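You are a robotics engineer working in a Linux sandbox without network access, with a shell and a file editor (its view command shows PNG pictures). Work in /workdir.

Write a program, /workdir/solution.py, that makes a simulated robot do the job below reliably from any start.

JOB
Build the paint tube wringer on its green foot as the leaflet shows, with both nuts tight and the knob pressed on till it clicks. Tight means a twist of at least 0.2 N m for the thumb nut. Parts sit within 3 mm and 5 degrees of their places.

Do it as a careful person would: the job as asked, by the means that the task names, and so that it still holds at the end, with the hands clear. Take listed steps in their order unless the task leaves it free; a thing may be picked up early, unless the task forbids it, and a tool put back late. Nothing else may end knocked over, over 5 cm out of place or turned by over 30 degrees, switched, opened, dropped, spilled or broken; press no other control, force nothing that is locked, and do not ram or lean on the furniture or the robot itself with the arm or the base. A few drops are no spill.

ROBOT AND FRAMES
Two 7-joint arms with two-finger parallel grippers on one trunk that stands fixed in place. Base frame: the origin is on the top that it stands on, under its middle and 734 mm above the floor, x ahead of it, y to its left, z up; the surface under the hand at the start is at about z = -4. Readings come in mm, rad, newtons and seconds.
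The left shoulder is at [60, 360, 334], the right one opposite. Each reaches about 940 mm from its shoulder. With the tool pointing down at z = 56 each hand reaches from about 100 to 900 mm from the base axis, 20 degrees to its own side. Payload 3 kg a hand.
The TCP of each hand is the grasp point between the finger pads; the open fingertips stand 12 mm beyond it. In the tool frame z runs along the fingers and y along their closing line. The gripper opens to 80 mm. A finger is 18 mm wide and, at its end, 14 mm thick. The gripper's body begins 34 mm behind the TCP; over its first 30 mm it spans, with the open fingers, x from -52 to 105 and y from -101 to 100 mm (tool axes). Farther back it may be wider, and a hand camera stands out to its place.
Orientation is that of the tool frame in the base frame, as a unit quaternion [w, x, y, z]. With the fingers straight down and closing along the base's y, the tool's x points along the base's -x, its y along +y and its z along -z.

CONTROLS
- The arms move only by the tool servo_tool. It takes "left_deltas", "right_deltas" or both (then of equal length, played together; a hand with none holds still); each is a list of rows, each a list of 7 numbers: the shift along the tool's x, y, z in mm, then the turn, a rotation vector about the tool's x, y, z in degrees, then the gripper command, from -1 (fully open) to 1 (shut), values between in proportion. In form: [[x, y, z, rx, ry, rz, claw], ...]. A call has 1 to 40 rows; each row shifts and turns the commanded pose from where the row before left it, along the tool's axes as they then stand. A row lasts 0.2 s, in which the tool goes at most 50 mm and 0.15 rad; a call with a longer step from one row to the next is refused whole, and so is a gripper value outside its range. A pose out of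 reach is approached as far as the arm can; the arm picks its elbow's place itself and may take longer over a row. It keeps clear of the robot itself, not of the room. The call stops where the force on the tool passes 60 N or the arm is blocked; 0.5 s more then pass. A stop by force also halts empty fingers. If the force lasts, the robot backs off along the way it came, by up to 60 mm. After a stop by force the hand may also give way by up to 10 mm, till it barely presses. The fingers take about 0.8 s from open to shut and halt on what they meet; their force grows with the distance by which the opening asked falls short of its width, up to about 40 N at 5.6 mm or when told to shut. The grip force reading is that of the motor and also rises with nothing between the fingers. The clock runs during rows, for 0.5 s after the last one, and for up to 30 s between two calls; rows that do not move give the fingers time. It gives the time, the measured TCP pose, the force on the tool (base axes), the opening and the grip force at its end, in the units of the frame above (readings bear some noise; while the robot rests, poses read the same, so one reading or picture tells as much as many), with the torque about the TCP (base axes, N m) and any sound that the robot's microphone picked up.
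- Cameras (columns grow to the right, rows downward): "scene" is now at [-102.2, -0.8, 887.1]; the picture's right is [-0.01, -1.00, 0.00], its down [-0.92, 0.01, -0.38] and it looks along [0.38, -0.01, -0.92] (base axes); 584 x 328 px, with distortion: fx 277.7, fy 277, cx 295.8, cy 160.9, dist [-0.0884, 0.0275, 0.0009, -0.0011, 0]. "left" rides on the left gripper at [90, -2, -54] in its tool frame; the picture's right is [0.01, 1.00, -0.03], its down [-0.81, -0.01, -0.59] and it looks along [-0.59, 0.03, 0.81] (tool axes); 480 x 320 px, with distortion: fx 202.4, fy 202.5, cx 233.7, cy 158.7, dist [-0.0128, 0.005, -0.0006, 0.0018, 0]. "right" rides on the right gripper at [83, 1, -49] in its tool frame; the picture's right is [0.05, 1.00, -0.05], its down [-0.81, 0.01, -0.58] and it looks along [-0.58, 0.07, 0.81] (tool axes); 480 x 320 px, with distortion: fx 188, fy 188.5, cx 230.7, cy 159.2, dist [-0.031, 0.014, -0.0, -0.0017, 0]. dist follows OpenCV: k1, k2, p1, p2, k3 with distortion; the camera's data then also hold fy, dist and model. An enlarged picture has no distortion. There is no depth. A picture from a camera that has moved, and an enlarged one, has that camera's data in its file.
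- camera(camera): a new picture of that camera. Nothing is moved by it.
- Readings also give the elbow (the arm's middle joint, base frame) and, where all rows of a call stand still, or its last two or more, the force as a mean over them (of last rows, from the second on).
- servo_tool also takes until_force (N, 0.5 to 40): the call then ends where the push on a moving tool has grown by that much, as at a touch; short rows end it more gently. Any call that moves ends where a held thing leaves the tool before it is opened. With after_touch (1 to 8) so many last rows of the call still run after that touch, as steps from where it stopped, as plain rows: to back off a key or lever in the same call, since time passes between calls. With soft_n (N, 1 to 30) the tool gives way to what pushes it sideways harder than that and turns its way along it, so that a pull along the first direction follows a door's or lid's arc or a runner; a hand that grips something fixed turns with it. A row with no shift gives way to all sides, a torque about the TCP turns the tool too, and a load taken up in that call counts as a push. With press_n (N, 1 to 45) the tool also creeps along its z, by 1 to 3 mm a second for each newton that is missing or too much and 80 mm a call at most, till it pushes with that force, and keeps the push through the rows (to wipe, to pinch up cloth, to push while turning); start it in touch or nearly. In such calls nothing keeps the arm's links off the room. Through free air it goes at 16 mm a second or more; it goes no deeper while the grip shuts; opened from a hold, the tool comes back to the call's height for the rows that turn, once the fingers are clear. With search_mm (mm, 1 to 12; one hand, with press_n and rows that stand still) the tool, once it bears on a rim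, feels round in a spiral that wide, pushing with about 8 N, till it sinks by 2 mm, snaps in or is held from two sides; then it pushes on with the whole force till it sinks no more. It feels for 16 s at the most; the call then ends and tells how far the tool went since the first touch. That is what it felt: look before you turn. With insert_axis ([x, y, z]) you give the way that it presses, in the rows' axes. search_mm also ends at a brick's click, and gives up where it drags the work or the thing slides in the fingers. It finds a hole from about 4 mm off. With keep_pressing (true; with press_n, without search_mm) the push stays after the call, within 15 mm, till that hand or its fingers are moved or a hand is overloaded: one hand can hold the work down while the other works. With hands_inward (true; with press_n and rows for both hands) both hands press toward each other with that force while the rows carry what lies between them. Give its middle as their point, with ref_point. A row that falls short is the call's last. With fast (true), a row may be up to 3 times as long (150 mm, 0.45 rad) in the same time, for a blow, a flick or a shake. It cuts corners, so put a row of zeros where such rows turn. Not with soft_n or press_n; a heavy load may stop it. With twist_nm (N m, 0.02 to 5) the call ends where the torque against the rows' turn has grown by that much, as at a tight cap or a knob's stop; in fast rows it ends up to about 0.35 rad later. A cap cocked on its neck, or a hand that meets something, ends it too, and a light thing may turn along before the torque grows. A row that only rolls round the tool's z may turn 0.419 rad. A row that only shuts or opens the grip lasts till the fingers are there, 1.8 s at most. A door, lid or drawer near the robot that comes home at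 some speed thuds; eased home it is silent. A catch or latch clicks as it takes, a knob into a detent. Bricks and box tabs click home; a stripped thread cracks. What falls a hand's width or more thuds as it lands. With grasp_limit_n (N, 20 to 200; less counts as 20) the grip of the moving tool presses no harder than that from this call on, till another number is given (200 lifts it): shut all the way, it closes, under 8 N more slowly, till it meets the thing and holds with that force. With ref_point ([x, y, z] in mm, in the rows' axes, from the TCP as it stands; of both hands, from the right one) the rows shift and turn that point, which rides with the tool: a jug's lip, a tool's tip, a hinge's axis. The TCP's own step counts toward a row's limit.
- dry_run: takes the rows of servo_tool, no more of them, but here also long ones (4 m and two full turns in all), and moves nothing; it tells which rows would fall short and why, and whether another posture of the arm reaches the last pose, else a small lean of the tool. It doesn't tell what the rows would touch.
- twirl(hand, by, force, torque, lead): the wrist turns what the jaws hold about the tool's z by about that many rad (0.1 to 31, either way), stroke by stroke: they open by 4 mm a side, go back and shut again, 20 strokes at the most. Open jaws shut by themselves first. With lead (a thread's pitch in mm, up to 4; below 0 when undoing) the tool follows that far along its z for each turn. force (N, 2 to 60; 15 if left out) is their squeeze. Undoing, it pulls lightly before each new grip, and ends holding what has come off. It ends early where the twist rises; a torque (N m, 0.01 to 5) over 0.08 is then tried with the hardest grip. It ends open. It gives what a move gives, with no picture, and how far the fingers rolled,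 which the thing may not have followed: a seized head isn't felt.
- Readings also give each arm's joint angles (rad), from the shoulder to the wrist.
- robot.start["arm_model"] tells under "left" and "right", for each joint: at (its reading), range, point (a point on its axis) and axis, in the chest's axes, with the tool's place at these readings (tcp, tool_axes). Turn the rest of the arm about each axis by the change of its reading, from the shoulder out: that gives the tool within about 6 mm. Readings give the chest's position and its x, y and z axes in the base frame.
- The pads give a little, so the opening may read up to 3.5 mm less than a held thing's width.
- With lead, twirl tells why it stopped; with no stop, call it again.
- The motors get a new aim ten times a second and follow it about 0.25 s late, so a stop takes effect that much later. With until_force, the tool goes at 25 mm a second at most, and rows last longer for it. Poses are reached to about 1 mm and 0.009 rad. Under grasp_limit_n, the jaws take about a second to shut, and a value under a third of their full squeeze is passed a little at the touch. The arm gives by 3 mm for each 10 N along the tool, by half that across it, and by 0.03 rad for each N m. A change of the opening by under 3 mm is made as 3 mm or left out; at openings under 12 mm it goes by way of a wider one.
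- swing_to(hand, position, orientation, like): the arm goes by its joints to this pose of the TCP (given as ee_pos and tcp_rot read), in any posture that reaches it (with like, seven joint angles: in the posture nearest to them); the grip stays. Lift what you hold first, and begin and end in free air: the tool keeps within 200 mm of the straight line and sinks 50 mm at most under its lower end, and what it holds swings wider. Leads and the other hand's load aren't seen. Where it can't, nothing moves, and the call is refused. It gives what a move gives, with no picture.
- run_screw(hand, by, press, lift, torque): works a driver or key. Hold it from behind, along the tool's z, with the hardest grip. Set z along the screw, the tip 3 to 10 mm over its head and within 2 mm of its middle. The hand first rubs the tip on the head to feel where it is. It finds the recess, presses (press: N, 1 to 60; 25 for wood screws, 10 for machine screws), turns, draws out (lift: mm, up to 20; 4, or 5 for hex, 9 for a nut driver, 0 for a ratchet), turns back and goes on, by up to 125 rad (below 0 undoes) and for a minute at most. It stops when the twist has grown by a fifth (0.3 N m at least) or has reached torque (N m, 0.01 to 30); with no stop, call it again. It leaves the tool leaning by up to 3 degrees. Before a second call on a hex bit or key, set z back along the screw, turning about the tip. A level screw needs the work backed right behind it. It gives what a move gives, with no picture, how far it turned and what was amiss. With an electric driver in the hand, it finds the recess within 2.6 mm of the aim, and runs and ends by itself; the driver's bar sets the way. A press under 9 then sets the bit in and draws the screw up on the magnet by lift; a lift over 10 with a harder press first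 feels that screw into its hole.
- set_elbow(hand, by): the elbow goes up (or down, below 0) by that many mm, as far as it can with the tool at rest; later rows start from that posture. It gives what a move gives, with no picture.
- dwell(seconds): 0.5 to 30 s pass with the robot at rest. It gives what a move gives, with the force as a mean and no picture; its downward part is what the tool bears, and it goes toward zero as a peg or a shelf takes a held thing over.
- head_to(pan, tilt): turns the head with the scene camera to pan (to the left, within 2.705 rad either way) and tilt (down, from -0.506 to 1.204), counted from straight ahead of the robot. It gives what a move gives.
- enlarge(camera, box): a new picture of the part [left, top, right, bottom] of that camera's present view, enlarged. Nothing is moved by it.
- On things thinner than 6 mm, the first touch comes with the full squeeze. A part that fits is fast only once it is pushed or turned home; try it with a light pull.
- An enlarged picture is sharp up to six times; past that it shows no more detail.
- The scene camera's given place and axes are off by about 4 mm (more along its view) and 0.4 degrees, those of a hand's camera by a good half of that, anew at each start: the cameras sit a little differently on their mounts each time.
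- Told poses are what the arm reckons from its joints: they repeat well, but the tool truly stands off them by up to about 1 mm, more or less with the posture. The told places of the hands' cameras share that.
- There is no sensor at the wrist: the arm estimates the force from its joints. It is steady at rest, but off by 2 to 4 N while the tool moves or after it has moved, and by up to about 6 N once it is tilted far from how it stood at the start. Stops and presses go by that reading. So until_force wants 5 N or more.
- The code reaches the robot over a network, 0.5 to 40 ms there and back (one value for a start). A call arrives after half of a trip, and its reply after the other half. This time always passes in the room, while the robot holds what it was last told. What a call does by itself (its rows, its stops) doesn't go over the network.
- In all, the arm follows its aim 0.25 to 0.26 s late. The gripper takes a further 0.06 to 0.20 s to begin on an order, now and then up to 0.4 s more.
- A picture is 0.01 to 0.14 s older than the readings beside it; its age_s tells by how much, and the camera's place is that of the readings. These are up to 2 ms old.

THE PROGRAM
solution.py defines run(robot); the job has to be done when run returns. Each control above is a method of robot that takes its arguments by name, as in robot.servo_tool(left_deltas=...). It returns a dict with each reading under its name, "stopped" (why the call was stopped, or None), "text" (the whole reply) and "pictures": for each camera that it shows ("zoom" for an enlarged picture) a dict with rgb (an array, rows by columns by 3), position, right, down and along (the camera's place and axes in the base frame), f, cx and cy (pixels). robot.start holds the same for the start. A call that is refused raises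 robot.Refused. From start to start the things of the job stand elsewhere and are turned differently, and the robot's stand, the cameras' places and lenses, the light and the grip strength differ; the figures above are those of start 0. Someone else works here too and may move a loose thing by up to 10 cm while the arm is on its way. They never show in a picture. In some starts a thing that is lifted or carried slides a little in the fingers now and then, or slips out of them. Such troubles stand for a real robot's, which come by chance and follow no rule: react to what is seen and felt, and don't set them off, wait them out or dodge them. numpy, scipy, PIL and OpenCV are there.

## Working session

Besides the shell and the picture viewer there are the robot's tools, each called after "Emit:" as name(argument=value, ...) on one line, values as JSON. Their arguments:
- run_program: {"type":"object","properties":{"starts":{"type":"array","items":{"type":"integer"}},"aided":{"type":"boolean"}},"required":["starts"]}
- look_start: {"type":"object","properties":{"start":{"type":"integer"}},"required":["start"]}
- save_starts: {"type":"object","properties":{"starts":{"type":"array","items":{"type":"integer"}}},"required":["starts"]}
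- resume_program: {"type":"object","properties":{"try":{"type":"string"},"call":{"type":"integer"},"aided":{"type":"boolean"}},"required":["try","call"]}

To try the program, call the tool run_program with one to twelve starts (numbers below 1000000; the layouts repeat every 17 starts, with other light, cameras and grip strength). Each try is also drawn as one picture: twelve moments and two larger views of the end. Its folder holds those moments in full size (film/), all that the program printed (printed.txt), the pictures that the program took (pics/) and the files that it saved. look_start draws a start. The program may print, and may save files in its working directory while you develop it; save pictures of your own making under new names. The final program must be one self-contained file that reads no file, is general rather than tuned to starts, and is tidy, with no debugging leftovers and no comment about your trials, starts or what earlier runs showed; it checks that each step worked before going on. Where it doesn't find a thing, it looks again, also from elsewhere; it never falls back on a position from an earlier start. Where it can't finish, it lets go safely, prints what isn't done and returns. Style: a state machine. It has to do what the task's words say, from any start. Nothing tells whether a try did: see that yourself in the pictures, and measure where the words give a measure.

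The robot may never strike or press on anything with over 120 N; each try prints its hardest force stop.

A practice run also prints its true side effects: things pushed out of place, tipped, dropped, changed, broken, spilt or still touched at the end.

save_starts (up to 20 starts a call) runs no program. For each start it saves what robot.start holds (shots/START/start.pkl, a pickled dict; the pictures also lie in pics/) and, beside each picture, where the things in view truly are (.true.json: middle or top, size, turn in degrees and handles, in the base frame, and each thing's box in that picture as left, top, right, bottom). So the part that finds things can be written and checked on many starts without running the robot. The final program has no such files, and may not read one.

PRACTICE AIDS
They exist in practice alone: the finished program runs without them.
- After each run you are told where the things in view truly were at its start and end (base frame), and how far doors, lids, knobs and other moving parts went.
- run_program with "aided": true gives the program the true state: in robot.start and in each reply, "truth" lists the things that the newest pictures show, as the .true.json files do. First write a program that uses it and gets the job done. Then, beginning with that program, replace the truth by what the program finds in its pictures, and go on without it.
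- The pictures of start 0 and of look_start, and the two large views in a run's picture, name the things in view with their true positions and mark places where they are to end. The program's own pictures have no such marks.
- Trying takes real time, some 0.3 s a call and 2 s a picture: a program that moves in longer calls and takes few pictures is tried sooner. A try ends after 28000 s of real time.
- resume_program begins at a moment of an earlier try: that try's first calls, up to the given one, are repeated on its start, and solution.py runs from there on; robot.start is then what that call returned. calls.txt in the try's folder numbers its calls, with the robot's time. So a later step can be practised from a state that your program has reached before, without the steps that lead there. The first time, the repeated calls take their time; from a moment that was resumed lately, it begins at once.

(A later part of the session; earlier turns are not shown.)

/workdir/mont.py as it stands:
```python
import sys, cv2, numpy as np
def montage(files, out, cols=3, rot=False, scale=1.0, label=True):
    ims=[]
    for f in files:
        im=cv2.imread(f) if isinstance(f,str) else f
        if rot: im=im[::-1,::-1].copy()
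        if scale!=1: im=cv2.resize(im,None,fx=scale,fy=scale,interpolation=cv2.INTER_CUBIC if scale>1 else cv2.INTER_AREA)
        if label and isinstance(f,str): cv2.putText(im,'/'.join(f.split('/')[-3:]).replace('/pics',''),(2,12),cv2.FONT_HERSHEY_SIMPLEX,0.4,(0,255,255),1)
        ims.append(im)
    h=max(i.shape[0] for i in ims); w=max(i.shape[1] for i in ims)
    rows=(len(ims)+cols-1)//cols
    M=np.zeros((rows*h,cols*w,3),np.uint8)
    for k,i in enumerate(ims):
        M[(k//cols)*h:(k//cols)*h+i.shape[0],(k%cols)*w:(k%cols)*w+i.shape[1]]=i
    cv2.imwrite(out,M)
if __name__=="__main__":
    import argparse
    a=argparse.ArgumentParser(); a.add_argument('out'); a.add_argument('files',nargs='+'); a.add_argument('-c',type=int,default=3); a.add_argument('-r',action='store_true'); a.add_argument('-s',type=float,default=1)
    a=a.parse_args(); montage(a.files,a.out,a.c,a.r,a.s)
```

```bash
cd /workdir
cat > lib0.py <<'EOF'
import numpy as np, pickle, time, os
from scipy.spatial.transform import Rotation as Rot
def qmat(q): return Rot.from_quat([q[1],q[2],q[3],q[0]]).as_matrix()
def down(yaw,tilt=0.0):
    """camera side (tool x) points to yaw+180; tilt>0 leans the hand away from the camera side"""
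    return Rot.from_euler('z',yaw,degrees=True).as_matrix()@np.diag([-1.,1,-1])@Rot.from_euler('y',tilt,degrees=True).as_matrix()
class B:
    def __init__(s,robot):
        s.r=robot; s.st=dict(robot.start); s.claw={'left':-1,'right':-1}; s.log=[]
    def upd(s,r):
        s.st.update({k:v for k,v in r.items() if k!='pictures'}); return r
    def pose(s,h): return np.array(s.st[h+'_ee_pos'],float),qmat(s.st[h+'_tcp_rot'])
    def rows(s,h,p,R,step=40,ang=0.12):
        p0,R0=s.pose(h)
        rv=Rot.from_matrix(R0.T@R).as_rotvec(); d=np.array(p)-p0
        n=int(max(1,np.ceil(np.linalg.norm(d)/step),np.ceil(np.linalg.norm(rv)/ang)))
        out=[];Rc=R0
        for i in range(n):
            out.append([*map(float,Rc.T@d/n),*map(float,np.degrees(rv/n)),s.claw[h]]); Rc=Rc@Rot.from_rotvec(rv/n).as_matrix()
        return out
    def move(s,h,p,R,step=40,**kw):
        t=time.time()
        r=s.upd(s.r.servo_tool(**{h+'_deltas':s.rows(h,p,R,step)},**kw))
        p1,R1=s.pose(h)
        print('move',h,np.round(p,1),'err',np.round(p1-p,2),np.round(np.degrees(Rot.from_matrix(R1@R.T).as_rotvec()),2),r['stopped'],'t',r['time_s'],'q',s.st[h+'_joint angles'],'F',s.st[h+'_wrist_force'],'real %.1f'%(time.time()-t), list(r.get('pictures',{})))
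        return r
    def snap(s,cam,tag='',box=None):
        t=time.time()
        r=s.r.camera(camera=cam) if box is None else s.r.enlarge(camera=cam,box=[float(b) for b in box])
        p=list(r['pictures'].values())[0]
        s.log.append(dict(cam=cam,tag=tag,box=box,pic=p,st=dict(s.st)))
        print('snap',cam,tag,'real %.1f'%(time.time()-t))
        return p
    def campose(s,h):
        p0=np.array(s.r.start[h+'_ee_pos']);R0=qmat(s.r.start[h+'_tcp_rot']);c=s.r.start['pictures'][h]
        Rc=R0.T@np.array([c['right'],c['down'],c['along']]).T; pc=R0.T@(c['position']-p0)
        p,R=s.pose(h); return p+R@pc,R@Rc,c
    def zoom(s,h,X,z,tag=''):
        pc,Rc,c=s.campose(h); v=Rc.T@(np.array(X)-pc); u=c['f']*v[0]/v[2]+c['cx']; w=c['f']*v[1]/v[2]+c['cy']
        a,b=240/z,160/z; u=np.clip(u,a,480-a); w=np.clip(w,b,320-b)
        return s.snap(h,tag,[u-a,w-b,u+a,w+b])
    def lookpose(s,h,X,R,dist):
        p,R0=s.pose(h); pc,Rc,c=s.campose(h); pc=R0.T@(pc-p); Rc=R0.T@Rc
        return np.array(X)-R@(pc+Rc[:,2]*dist)
    def save(s): pickle.dump(s.log,open('log.pkl','wb'))
EOF
cat > solution.py <<'EOF'
import sys,os,time
def run(robot):
    print(os.getcwd(), os.listdir('.'), sys.path, os.cpu_count(), [a for a in dir(robot) if a[0]!='_'])
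    sys.path.insert(0,'/workdir')
    from lib0 import B,down,np
    b=B(robot)
    r=b.move('left',[350,250,300],down(0))
    print(r['text'])
    b.move('right',[350,-250,300],down(0))
    F=np.array([335,5,50.])
    for yaw in (0,45,90,-45):
        R=down(yaw)
        b.move('right',b.lookpose('right',F,R,230),R)
        b.snap('right','foot'); b.zoom('right',F,2.0,'foot')
    b.move('right',[350,-100,250],down(0))
    b.move('left',[300,200,200],down(-90,50))
    b.snap('left','hand'); b.zoom('left',[350,-100,320],2,'hand')
    b.move('right',[350,-100,250],down(90))
    b.snap('left','hand'); b.zoom('left',[350,-100,320],2,'hand')
    b.snap('scene')
    b.save()
EOF
```

```text
(no output)
```

Emit:
run_program(starts=[0])

```text
start 0: the program ran to its end; ended at 22 s after 22 calls; force stops 0; side effects: none; picture: runs/005_start0/film.png
truly, at the start (base frame, mm): brass saddle middle [399.0, -136.0, 11.0], turned -42.0 degrees; brass saddle middle [80.0, 152.0, 11.0], turned 47.0 degrees; spacer block middle [303.0, 283.0, 11.0], turned 25.0 degrees; spacer block middle [251.0, -183.0, 11.0], turned -107.0 degrees; top block middle [287.0, 101.0, 6.0], turned 166.0 degrees; top block middle [422.0, -2.0, 6.0], turned 58.0 degrees; drive roller middle [386.0, 268.0, 17.0], turned 153.0 degrees; top roller middle [449.0, 251.0, 17.0], turned -27.0 degrees; bridge plate middle [432.0, -255.0, 18.0], turned -89.0 degrees; thumb nut middle [127.0, -212.0, 3.0], turned -162.0 degrees; thumb nut middle [270.0, -281.0, 3.0], turned -48.0 degrees; winding knob middle [401.0, -366.0, 24.0], turned 29.0 degrees; leaflet middle [616.0, 30.0, 129.0], turned -91.0 degrees; roller board middle [419.0, 266.0, 2.0], turned -117.0 degrees; bridge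 board middle [402.0, -292.0, 5.0], turned -89.0 degrees
truly, at the end (base frame, mm): brass saddle middle [399.0, -136.0, 11.0], turned -42.0 degrees; brass saddle middle [80.0, 152.0, 11.0], turned 47.0 degrees; spacer block middle [303.0, 283.0, 11.0], turned 25.0 degrees; spacer block middle [251.0, -183.0, 11.0], turned -107.0 degrees; top block middle [287.0, 101.0, 6.0], turned 166.0 degrees; top block middle [422.0, -2.0, 6.0], turned 58.0 degrees; drive roller middle [386.0, 268.0, 17.0], turned 153.0 degrees; top roller middle [449.0, 251.0, 17.0], turned -27.0 degrees; bridge plate middle [432.0, -255.0, 18.0], turned -89.0 degrees; thumb nut middle [127.0, -212.0, 3.0], turned -162.0 degrees; thumb nut middle [270.0, -281.0, 3.0], turned -48.0 degrees; winding knob middle [401.0, -366.0, 24.0], turned 29.0 degrees; roller board middle [419.0, 266.0, 2.0], turned -117.0 degrees; bridge board middle [402.0, -292.0, 5.0], turned -89.0 degrees; leaflet middle [616.0, 30.0, 129.0], turned -91.0 degrees; steel cup middle [315.0, 528.0, 11.0], turned -86.0 degrees
 0.112, 2.824, 0.087, 1.063, 0.288] F [-0.8, -1.6, -0.3] real 1.2 []
time_s: 3.0
left_ee_pos: [350.1, 250.4, 299.8]
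left_tcp_rot: [0.0, 0.0, 1.0, 0.0]
left_wrist_force: [-0.8, -1.6, -0.3]
left_moment: [0.17, -0.06, 0.03]
left_width: 79.9
left_gripper_force: 0.0
left_joint angles: [0.248, -0.747, 0.112, 2.824, 0.087, 1.063, 0.288]
left_elbow: [-92.3, 388.9, 622.1]
right_ee_pos: [501.6, -248.8, 388.1]
right_tcp_rot: [0.0, 0.0, 1.0, 0.0]
right_wrist_force: [0.4, 0.7, 0.2]
right_moment: [-0.19, 0.18, -0.25]
right_width: 79.9
right_gripper_force: 0.1
right_joint angles: [0.084, -0.321, 0.147, 2.265, 0.049, 1.194, 0.206]
right_elbow: [37.1, -349.9, 659.9]
left joints allow a turn about the tool's z of: [4.887, -2.443]
chest position: [-0.1, 0.1, 333.9]
chest axes: [[1.0, 0.0, 0.0], [0.0, 1.0, 0.0], [0.0, 0.0, 1.0]]
head pan, tilt: [-0.014, 1.18]
move right [ 350 -250  300] err [-0.4 -0.7  0.1] [ 0.   -0.23  0.  ] None t 4.5 q [0.176, -0.759, 0.183, 2.826, 0.143, 1.068, 0.241] F [2.2, 0.4, -0.7] real 0.6 []
move right [283.9 -11.1 187.4] err [-0.3   0.42  0.29] [-0.11  0.    0.  ] None t 6.6 q [0.316, -0.187, 0.71, 2.66, 0.204, 0.637, 0.853] F [0.9, -0.3, -2.6] real 0.8 []
snap right foot real 0.5
snap right foot real 0.2
move right [310.3 -42.5 187.4] err [-0.07 -0.17 -0.01] [0.17 0.19 0.18] None t 8.5 q [0.391, -0.201, 0.534, 2.697, 0.183, 0.627, -0.019] F [0.4, 1.4, -1.6] real 0.7 []
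snap right foot real 0.3
snap right foot real 0.2
move right [351.1 -46.1 187.4] err [ 0.88 -0.4  -0.31] [ 0.    0.16 -0.16] None t 10.6 q [0.414, -0.115, 0.415, 2.62, 0.08, 0.63, -0.806] F [2.2, 0.3, -1.8] real 0.9 []
snap right foot real 0.4
snap right foot real 0.3
move right [287.5  29.7 187.4] err [-0.17  0.17 -0.11] [-0.09 -0.21 -0.18] None t 15.2 q [0.354, -0.059, 0.695, 2.548, 0.058, 0.639, 1.791] F [1.7, 1.6, -0.3] real 1.8 []
snap right foot real 0.4
snap right foot real 0.2
move right [ 350 -100  250] err [0.  0.3 0. ] [0.23 0.11 0.57] None t 17.1 q [0.398, -0.384, 0.342, 2.683, 0.176, 0.831, 0.586] F [2.0, 2.3, -2.3] real 0.8 []
move left [300 200 200] err [ 5.8  5.7 11.6] [-4.69 -4.92 10.16] None t 21.2 q [0.482, -0.195, 0.358, 2.641, -0.387, 1.361, -0.33] F [-0.1, -1.0, 2.5] real 1.7 []
snap left hand real 0.4
snap left hand real 0.2
move right [ 350 -100  250] err [ 0.   0.7 -0.2] [  0.     0.18 -89.66] None t 21.9 q [0.396, -0.384, 0.346, 2.683, 0.175, 0.831, 0.593] F [2.4, 2.0, -2.4] real 0.4 []
snap left hand real 0.2
snap left hand real 0.2
snap scene  real 0.3
```

```bash
cd /workdir; head -3 runs/005_start0/printed.txt; ls runs/005_start0 runs/005_start0/pics | grep -v json | tr '\n' ' '; cut -c1-200 runs/005_start0/calls.txt | tail -8; P=runs/005_start0/pics; python3 mont.py /tmp/a.png $(ls $P/*.png | tail -n +4) -c 4
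```

```text
move left [350 250 300] err [ 0.1  0.4 -0.2] [0. 0. 0.] None t 3.0 q [0.248, -0.747, 0.112, 2.824, 0.087, 1.063, 0.288] F [-0.8, -1.6, -0.3] real 1.2 []
time_s: 3.0
runs/005_start0: calls.txt film film.png log.pkl pics printed.txt solution.py  runs/005_start0/pics: 000_left.png 000_right.png 000_scene.png 005_right.png 006_zoom.png 008_right.png 009_zoom.png 011_right.png 012_zoom.png 015_right.png 016_zoom.png 020_left.png 021_zoom.png 023_left.png 024_zoom.png 025_scene.png 15 17.1 s servo_tool
16 21.2 s servo_tool
17 21.2 s camera
18 21.2 s enlarge
19 21.9 s servo_tool
20 21.9 s camera
21 22.0 s enlarge
22 22.0 s camera
```

View /tmp/a.png

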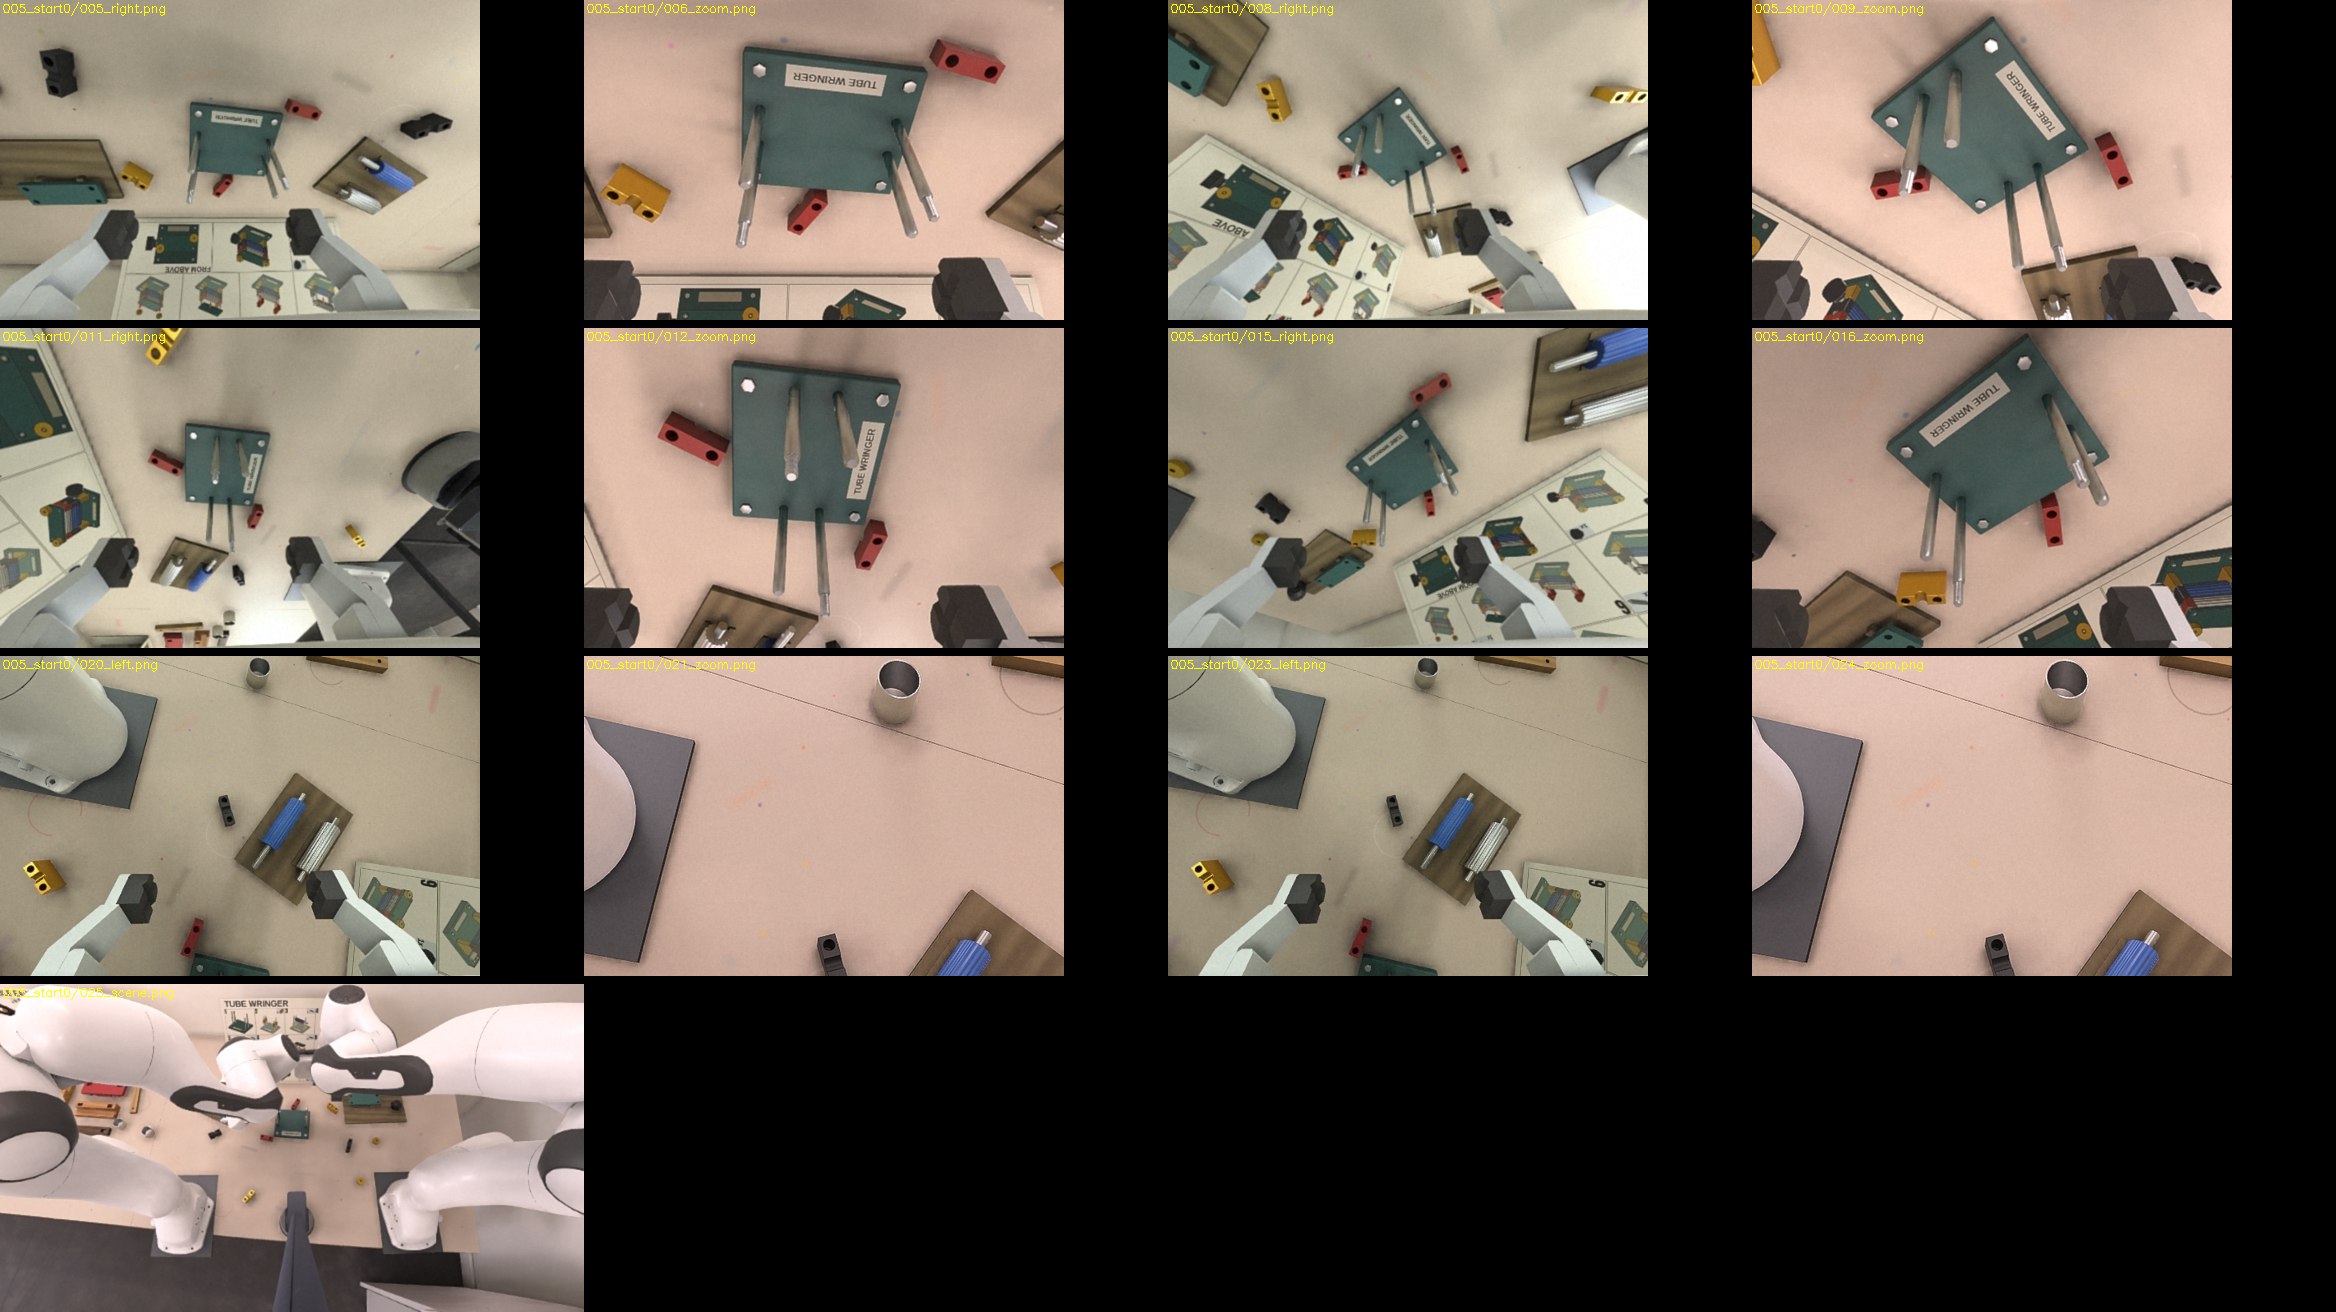

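```bash
cd /workdir; cat > solution.py <<'EOF'
import sys,os,time
def run(robot):
    sys.path.insert(0,'/workdir')
    from lib0 import B,down,np
    b=B(robot)
    b.move('left',[350,300,300],down(0))
    b.move('right',[350,-130,250],down(0))
    r=b.move('left',[350,130,360],down(-90,-54))
    print(r['text'])
    X=[350,-130,300]
    b.snap('left','hand'); b.zoom('left',X,2.5,'hand'); b.zoom('left',[350,-130,265],6,'hand')
    b.claw['right']=1
    b.upd(robot.servo_tool(right_deltas=[[0,0,0,0,0,0,1]]))
    b.zoom('left',[350,-130,265],6,'hand')
    r=b.move('right',[350,-130,250],down(90))
    print(r['text'])
    b.snap('left','hand'); b.zoom('left',X,2.5,'hand'); b.zoom('left',[350,-130,265],6,'hand'); b.zoom('right',[350,-130,250],3,'hand')
    b.claw['right']=-1
    b.upd(robot.servo_tool(right_deltas=[[0,0,0,0,0,0,-1]]))
    b.zoom('left',X,2.5,'hand'); b.zoom('left',[350,-130,265],6,'hand');b.zoom('right',[390,-130,250],4,'hand')
    r=b.move('right',[350,-130,250],down(90,-80))
    b.zoom('left',[350,-130,250],2,'hand')
    b.save()
EOF
```

```text
(no output)
```

Emit:
run_program(starts=[0])

```text
start 0: the program ran to its end; ended at 17 s after 19 calls; force stops 0; side effects: none; picture: runs/006_start0/film.png
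truly, at the start (base frame, mm): brass saddle middle [399.0, -136.0, 11.0], turned -42.0 degrees; brass saddle middle [80.0, 152.0, 11.0], turned 47.0 degrees; spacer block middle [303.0, 283.0, 11.0], turned 25.0 degrees; spacer block middle [251.0, -183.0, 11.0], turned -107.0 degrees; top block middle [287.0, 101.0, 6.0], turned 166.0 degrees; top block middle [422.0, -2.0, 6.0], turned 58.0 degrees; drive roller middle [386.0, 268.0, 17.0], turned 153.0 degrees; top roller middle [449.0, 251.0, 17.0], turned -27.0 degrees; bridge plate middle [432.0, -255.0, 18.0], turned -89.0 degrees; thumb nut middle [127.0, -212.0, 3.0], turned -162.0 degrees; thumb nut middle [270.0, -281.0, 3.0], turned -48.0 degrees; winding knob middle [401.0, -366.0, 24.0], turned 29.0 degrees; leaflet middle [616.0, 30.0, 129.0], turned -91.0 degrees; roller board middle [419.0, 266.0, 2.0], turned -117.0 degrees; bridge board middle [402.0, -292.0, 5.0], turned -89.0 degrees
truly, at the end (base frame, mm): brass saddle middle [399.0, -136.0, 11.0], turned -42.0 degrees; brass saddle middle [80.0, 152.0, 11.0], turned 47.0 degrees; spacer block middle [303.0, 283.0, 11.0], turned 25.0 degrees; spacer block middle [251.0, -183.0, 11.0], turned -107.0 degrees; top block middle [287.0, 101.0, 6.0], turned 166.0 degrees; top block middle [422.0, -2.0, 6.0], turned 58.0 degrees; drive roller middle [386.0, 268.0, 17.0], turned 153.0 degrees; top roller middle [449.0, 251.0, 17.0], turned -27.0 degrees; bridge plate middle [432.0, -255.0, 18.0], turned -89.0 degrees; thumb nut middle [127.0, -212.0, 3.0], turned -162.0 degrees; thumb nut middle [270.0, -281.0, 3.0], turned -48.0 degrees; winding knob middle [401.0, -366.0, 24.0], turned 29.0 degrees; bridge board middle [402.0, -292.0, 5.0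], turned -89.0 degrees; leaflet middle [616.0, 30.0, 129.0], turned -91.0 degrees; roller board middle [419.0, 266.0, 2.0], turned -117.0 degrees
-0.2] [-0.11 -0.11  0.  ] None t 4.0 q [0.29, -0.464, 0.398, 2.74, 0.23, 0.846, 0.497] F [0.7, 0.0, -0.2] real 0.7 []
move left [350 130 360] err [0.6 0.8 0.2] [ 0.   -0.07 -0.14] None t 7.5 q [1.15, -1.023, -0.766, 2.929, 0.302, 0.557, -1.29] F [-1.0, -2.4, -2.0] real 1.5 []
time_s: 7.5
left_ee_pos: [350.6, 130.8, 360.2]
left_tcp_rot: [0.321, 0.631, 0.629, -0.321]
left_wrist_force: [-1.0, -2.4, -2.0]
left_moment: [-0.23, -0.04, -0.05]
left_width: 79.9
left_gripper_force: 0.1
left_joint angles: [1.15, -1.023, -0.766, 2.929, 0.302, 0.557, -1.29]
left_elbow: [15.1, 600.9, 549.0]
right_ee_pos: [350.2, -130.8, 250.1]
right_tcp_rot: [0.0, 0.0, 1.0, 0.0]
right_wrist_force: [1.0, -0.2, -0.5]
right_moment: [-0.24, 0.13, 0.02]
right_width: 79.9
right_gripper_force: 0.2
right_joint angles: [0.29, -0.463, 0.396, 2.738, 0.23, 0.848, 0.492]
right_elbow: [-18.8, -350.1, 651.2]
left joints allow a turn about the tool's z of: [3.142, -3.84]
chest position: [-0.1, 0.1, 333.9]
chest axes: [[1.0, -0.0001, 0.0], [0.0001, 1.0, 0.0], [0.0, 0.0, 1.0]]
head pan, tilt: [-0.014, 1.18]
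snap left hand real 0.4
snap left hand real 0.2
snap left hand real 0.2
snap left hand real 0.2
move right [ 350 -130  250] err [-0.3 -0.3 -0.3] [-0.08  0.08  0.08] None t 12.4 q [0.567, -0.433, 0.108, 2.742, 0.061, 0.831, -0.948] F [1.9, -0.3, -2.1] real 1.3 []
time_s: 12.4
left_ee_pos: [350.4, 130.9, 360.0]
left_tcp_rot: [0.32, 0.63, 0.63, -0.32]
left_wrist_force: [-1.1, -2.3, -2.0]
left_moment: [-0.26, -0.03, -0.06]
left_width: 79.9
left_gripper_force: 0.1
left_joint angles: [1.148, -1.023, -0.764, 2.93, 0.302, 0.555, -1.286]
left_elbow: [14.1, 601.0, 550.0]
right_ee_pos: [349.7, -130.3, 249.7]
right_tcp_rot: [0.001, 0.708, -0.707, 0.0]
right_wrist_force: [1.9, -0.3, -2.1]
right_moment: [0.0, 0.16, -0.14]
right_width: 0.0
right_gripper_force: 20.6
right_joint angles: [0.567, -0.433, 0.108, 2.742, 0.061, 0.831, -0.948]
right_elbow: [6.1, -383.9, 655.0]
right joints allow a turn about the tool's z of: [3.665, -3.491]
chest position: [-0.1, 0.1, 333.9]
chest axes: [[1.0, 0.0, 0.0], [0.0, 1.0, 0.0], [0.0, 0.0, 1.0]]
head pan, tilt: [-0.014, 1.18]
snap left hand real 0.3
snap left hand real 0.2
snap left hand real 0.2
snap right hand real 0.2
snap left hand real 0.3
snap left hand real 0.2
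snap right hand real 0.2
move right [ 350 -130  250] err [ 0.1 -0.6  0.3] [-0.1   0.08 -0.35] None t 17.0 q [1.363, -0.771, -1.23, 2.936, 1.314, 0.674, -2.573] F [-0.5, -3.8, -0.5] real 1.3 []
snap left hand real 0.3
```

```bash
cd /workdir; P=runs/006_start0/pics; python3 mont.py /tmp/a.png $(ls $P/*.png | tail -n +4) -c 4
```

```text
(no output)
```

View /tmp/a.png

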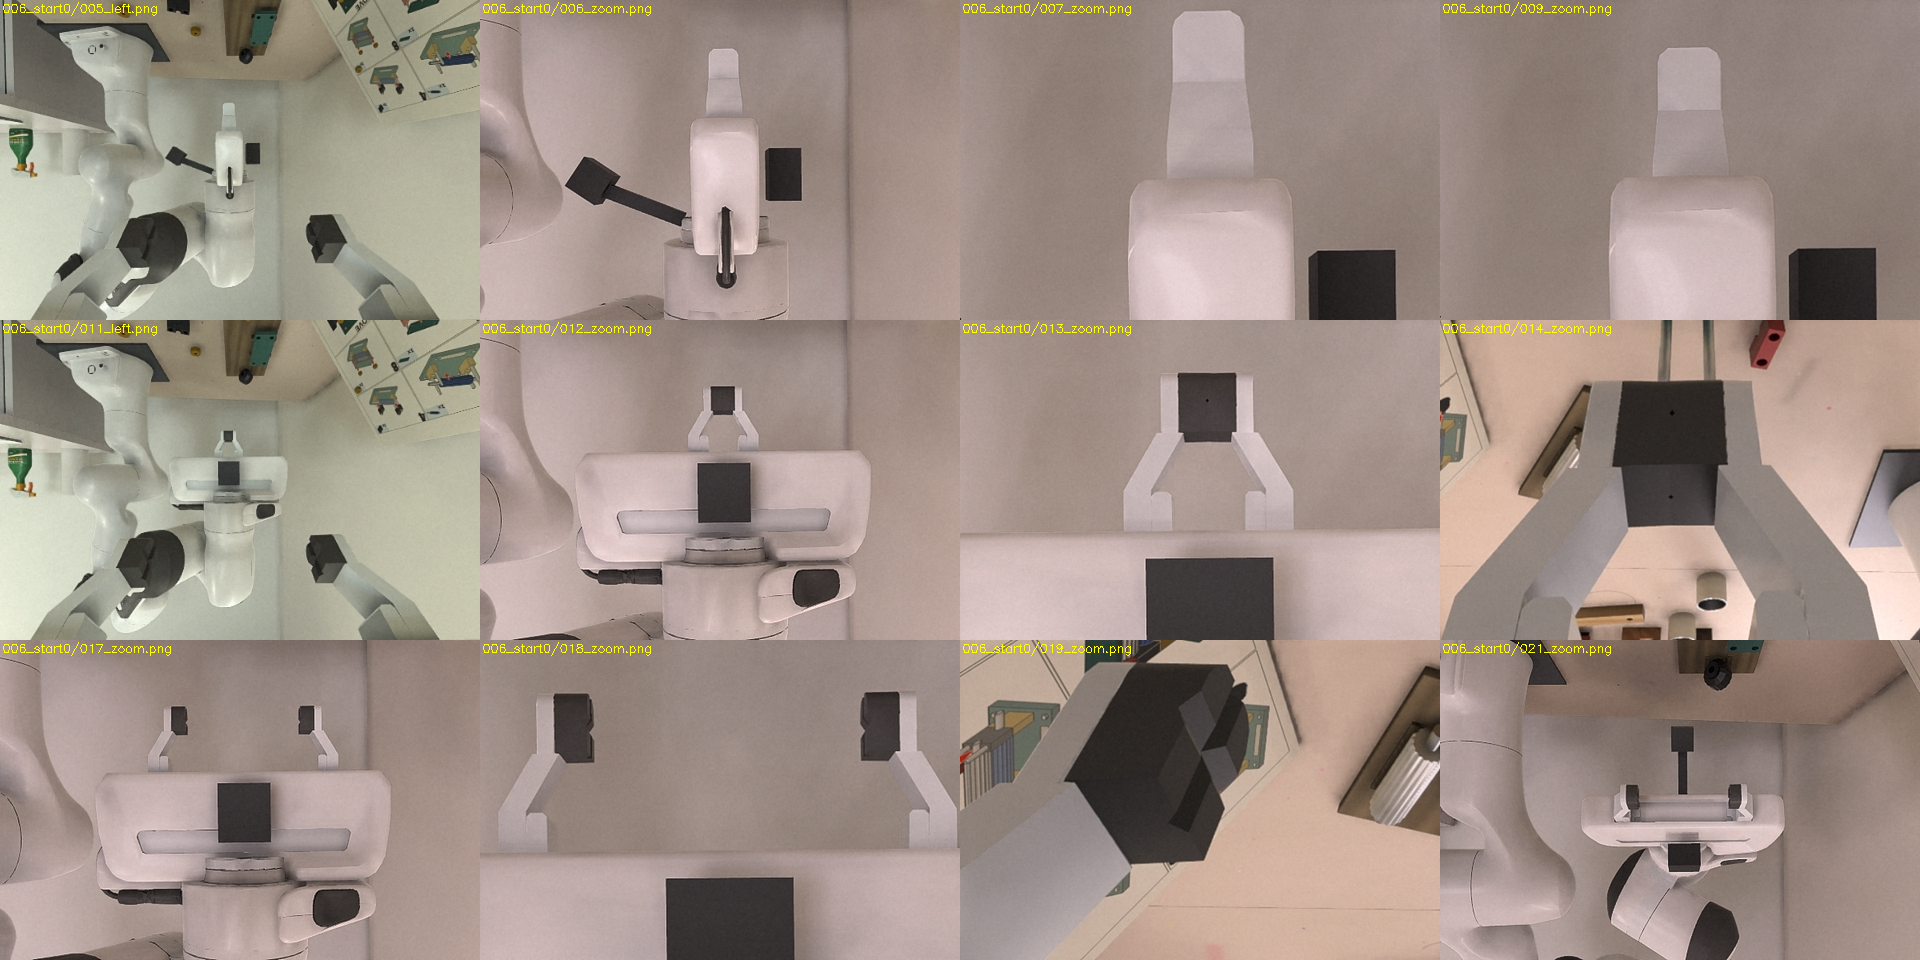

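```bash
cd /workdir; cat > /tmp/g.py <<'EOF'
import pickle,numpy as np,cv2,sys
sys.path.insert(0,'/workdir')
from lib0 import qmat
from mont import montage
L=pickle.load(open('runs/006_start0/log.pkl','rb'))
def rect(e,o,a,b,ra,rb,k):
    p=e['pic'];P=np.array(e['st']['right_ee_pos']);R=qmat(e['st']['right_tcp_rot'])
    A,Bv=np.meshgrid(np.arange(ra[0],ra[1],1/k),np.arange(rb[0],rb[1],1/k))
    X=P+(np.array(o)+A[...,None]*np.array(a)+Bv[...,None]*np.array(b))@R.T-p['position']
    z=X@p['along'];u=p['f']*(X@p['right'])/z+p['cx'];v=p['f']*(X@p['down'])/z+p['cy']
    im=cv2.remap(p['rgb'][...,::-1].copy(),u.astype('f4'),v.astype('f4'),cv2.INTER_CUBIC)
    for x in range(ra[0],ra[1],10):
        cv2.line(im,(int((x-ra[0])*k),0),(int((x-ra[0])*k),9999),(0,200,0),1);cv2.putText(im,str(x),(int((x-ra[0])*k),10),0,0.33,(0,255,255))
    for x in range(rb[0],rb[1],10):
        cv2.line(im,(0,int((x-rb[0])*k)),(9999,int((x-rb[0])*k)),(0,200,0),1);cv2.putText(im,str(x),(0,int((x-rb[0])*k)),0,0.33,(0,255,255))
    return im
montage([rect(L[1],[0,0,0],[1,0,0],[0,0,1],(-100,120),(-170,30),4),rect(L[8],[0,0,0],[0,1,0],[0,0,1],(-110,110),(-170,30),4),rect(L[1],[0,95,0],[1,0,0],[0,0,1],(-100,120),(-120,30),4),rect(L[6],[-9,0,0],[0,1,0],[0,0,1],(-40,40),(-40,20),10)],'/tmp/a.png',2)
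EOF
python3 /tmp/g.py
```

```text
(no output)
```

View /tmp/a.png

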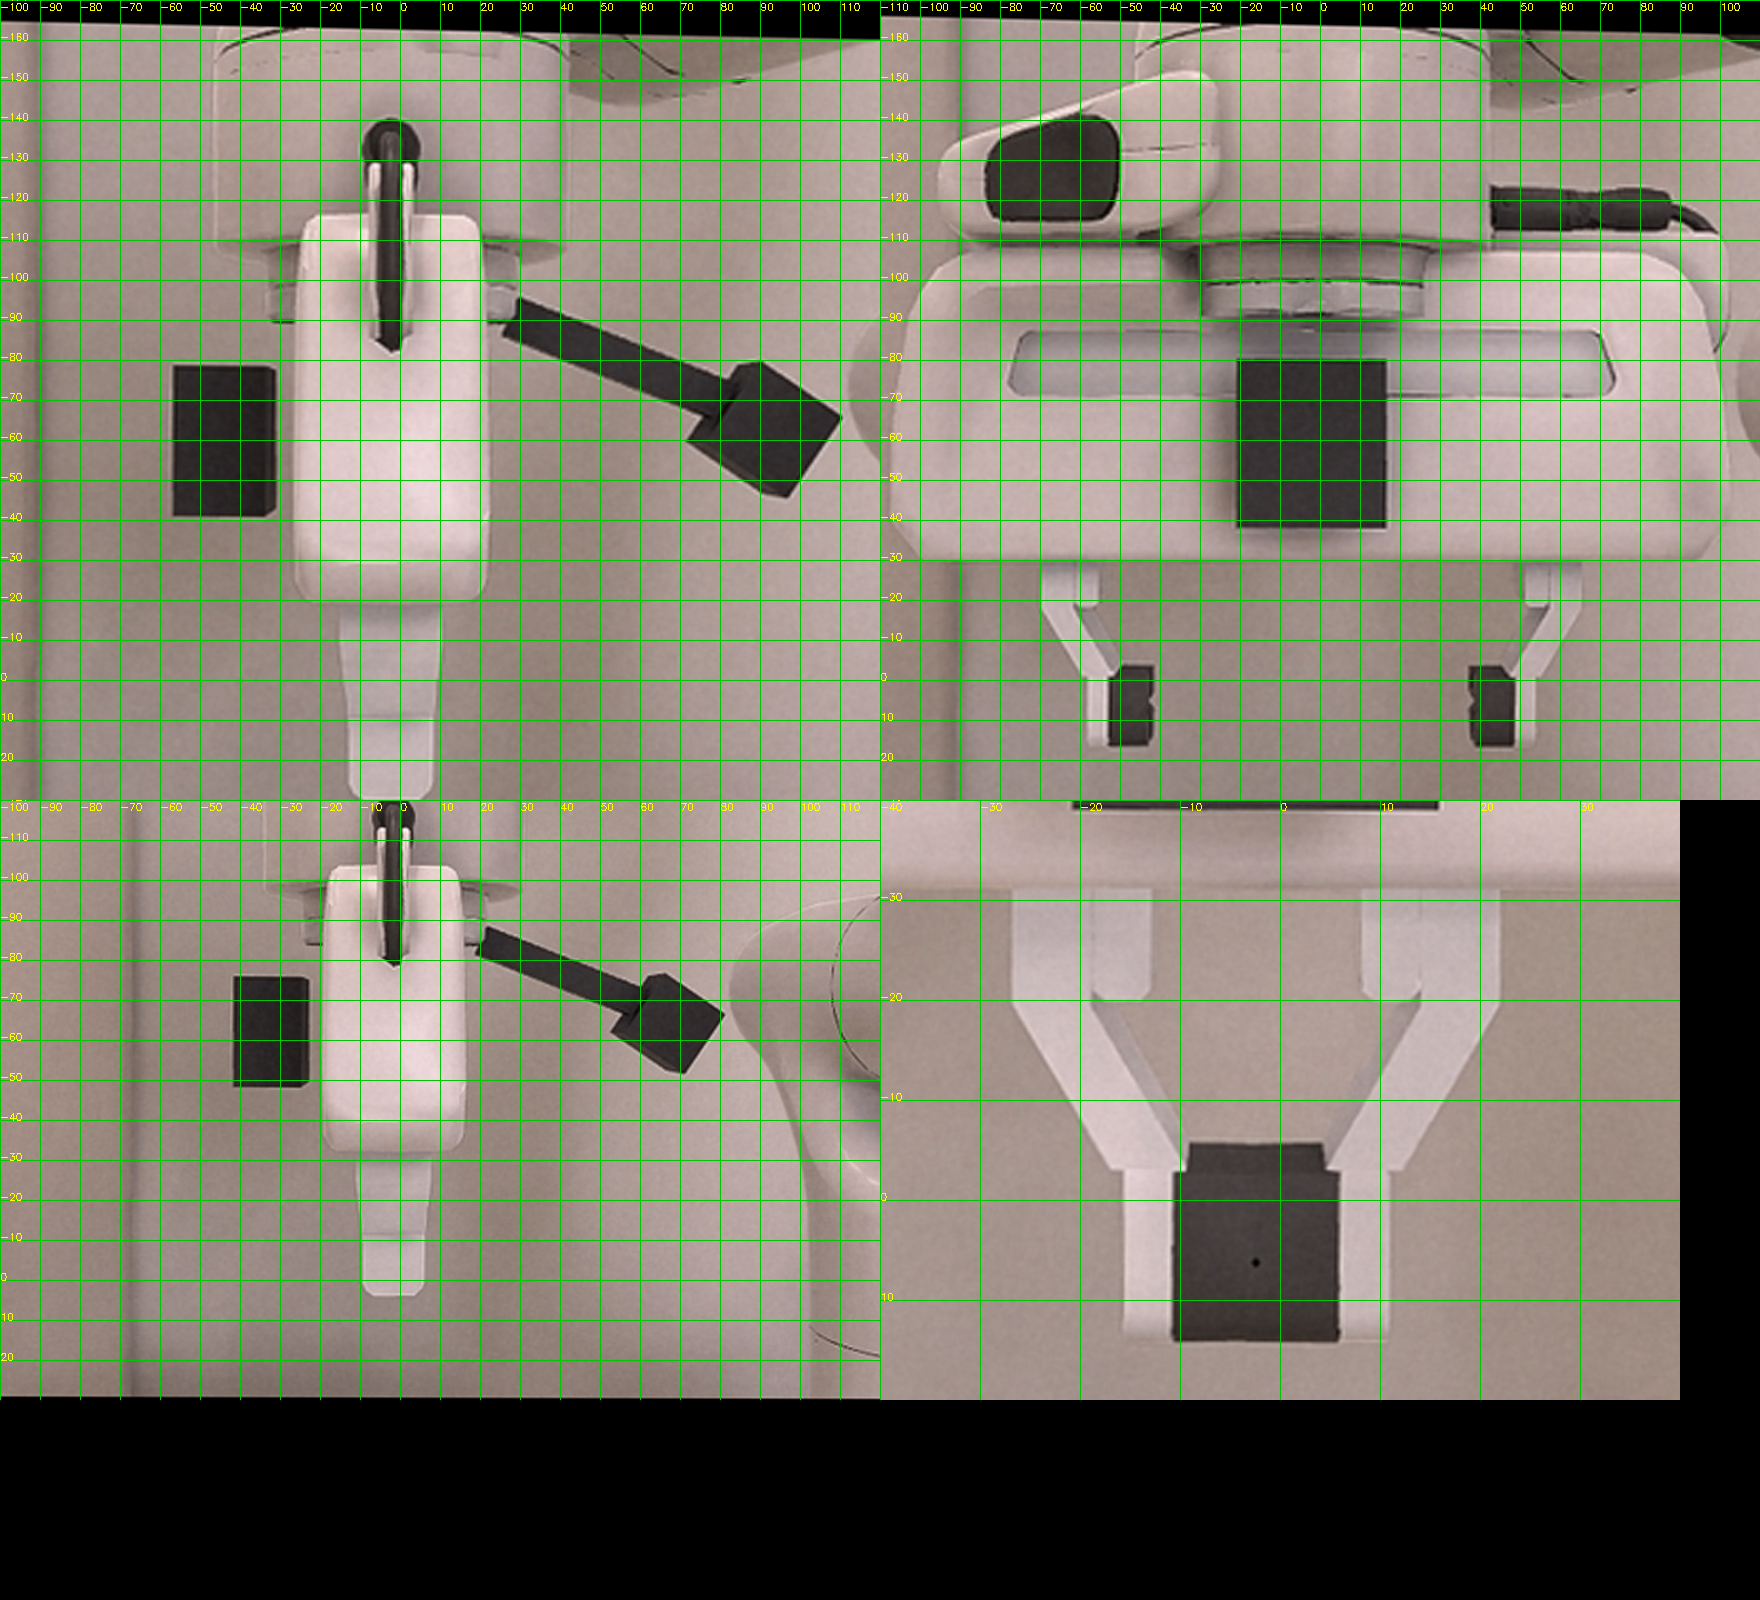

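```bash
cd /workdir
cat > solution.py <<'EOF'
import sys,os,time
def run(robot):
    sys.path.insert(0,'/workdir')
    from lib0 import B,down,np
    b=B(robot)
    b.move('left',[350,350,300],down(0))
    b.move('right',[350,-250,300],down(0))
    def views(h,tag,X,dist,z,vs):
        for yaw,tilt in vs:
            R=down(yaw,tilt)
            b.move(h,b.lookpose(h,X,R,dist),R)
            b.upd(robot.dwell(seconds=0.5))
            b.zoom(h,X,z,tag)
            if tag=='foot':
                b.zoom(h,[343,-46,90],6,'tips'); b.zoom(h,[350,56,90],6,'tips')
    views('right','foot',[345,5,40],230,2.2,[(0,0),(45,0),(90,0),(-45,0),(0,25),(0,-20)])
    views('right','saddle',[399,-136,11],190,6,[(0,0),(-42,0),(48,0),(0,30)])
    views('right','plate',[432,-255,18],170,2.6,[(0,0),(60,0),(0,30)])
    views('right','knob',[401,-366,24],160,5,[(0,0),(-60,-15),(-60,0),(30,0),(30,36),(120,0)])
    views('right','nut',[270,-281,3],160,6,[(90,0),(0,25)])
    views('right','spacer',[251,-183,11],160,6,[(0,0),(73,0),(0,30)])
    b.move('right',[350,-350,300],down(0))
    views('left','top',[287,101,6],200,6,[(-14,0),(-90,0),(-50,-10)])
    views('left','drive',[386,268,17],170,2.4,[(-27,0),(-27,30),(63,0)])
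    b.zoom('left',[360,220,17],6,'shaft')
    views('left','roller',[449,251,17],170,2.8,[(-27,0),(-27,15),(33,0)])
    b.save()
EOF
```

```text
(no output)
```

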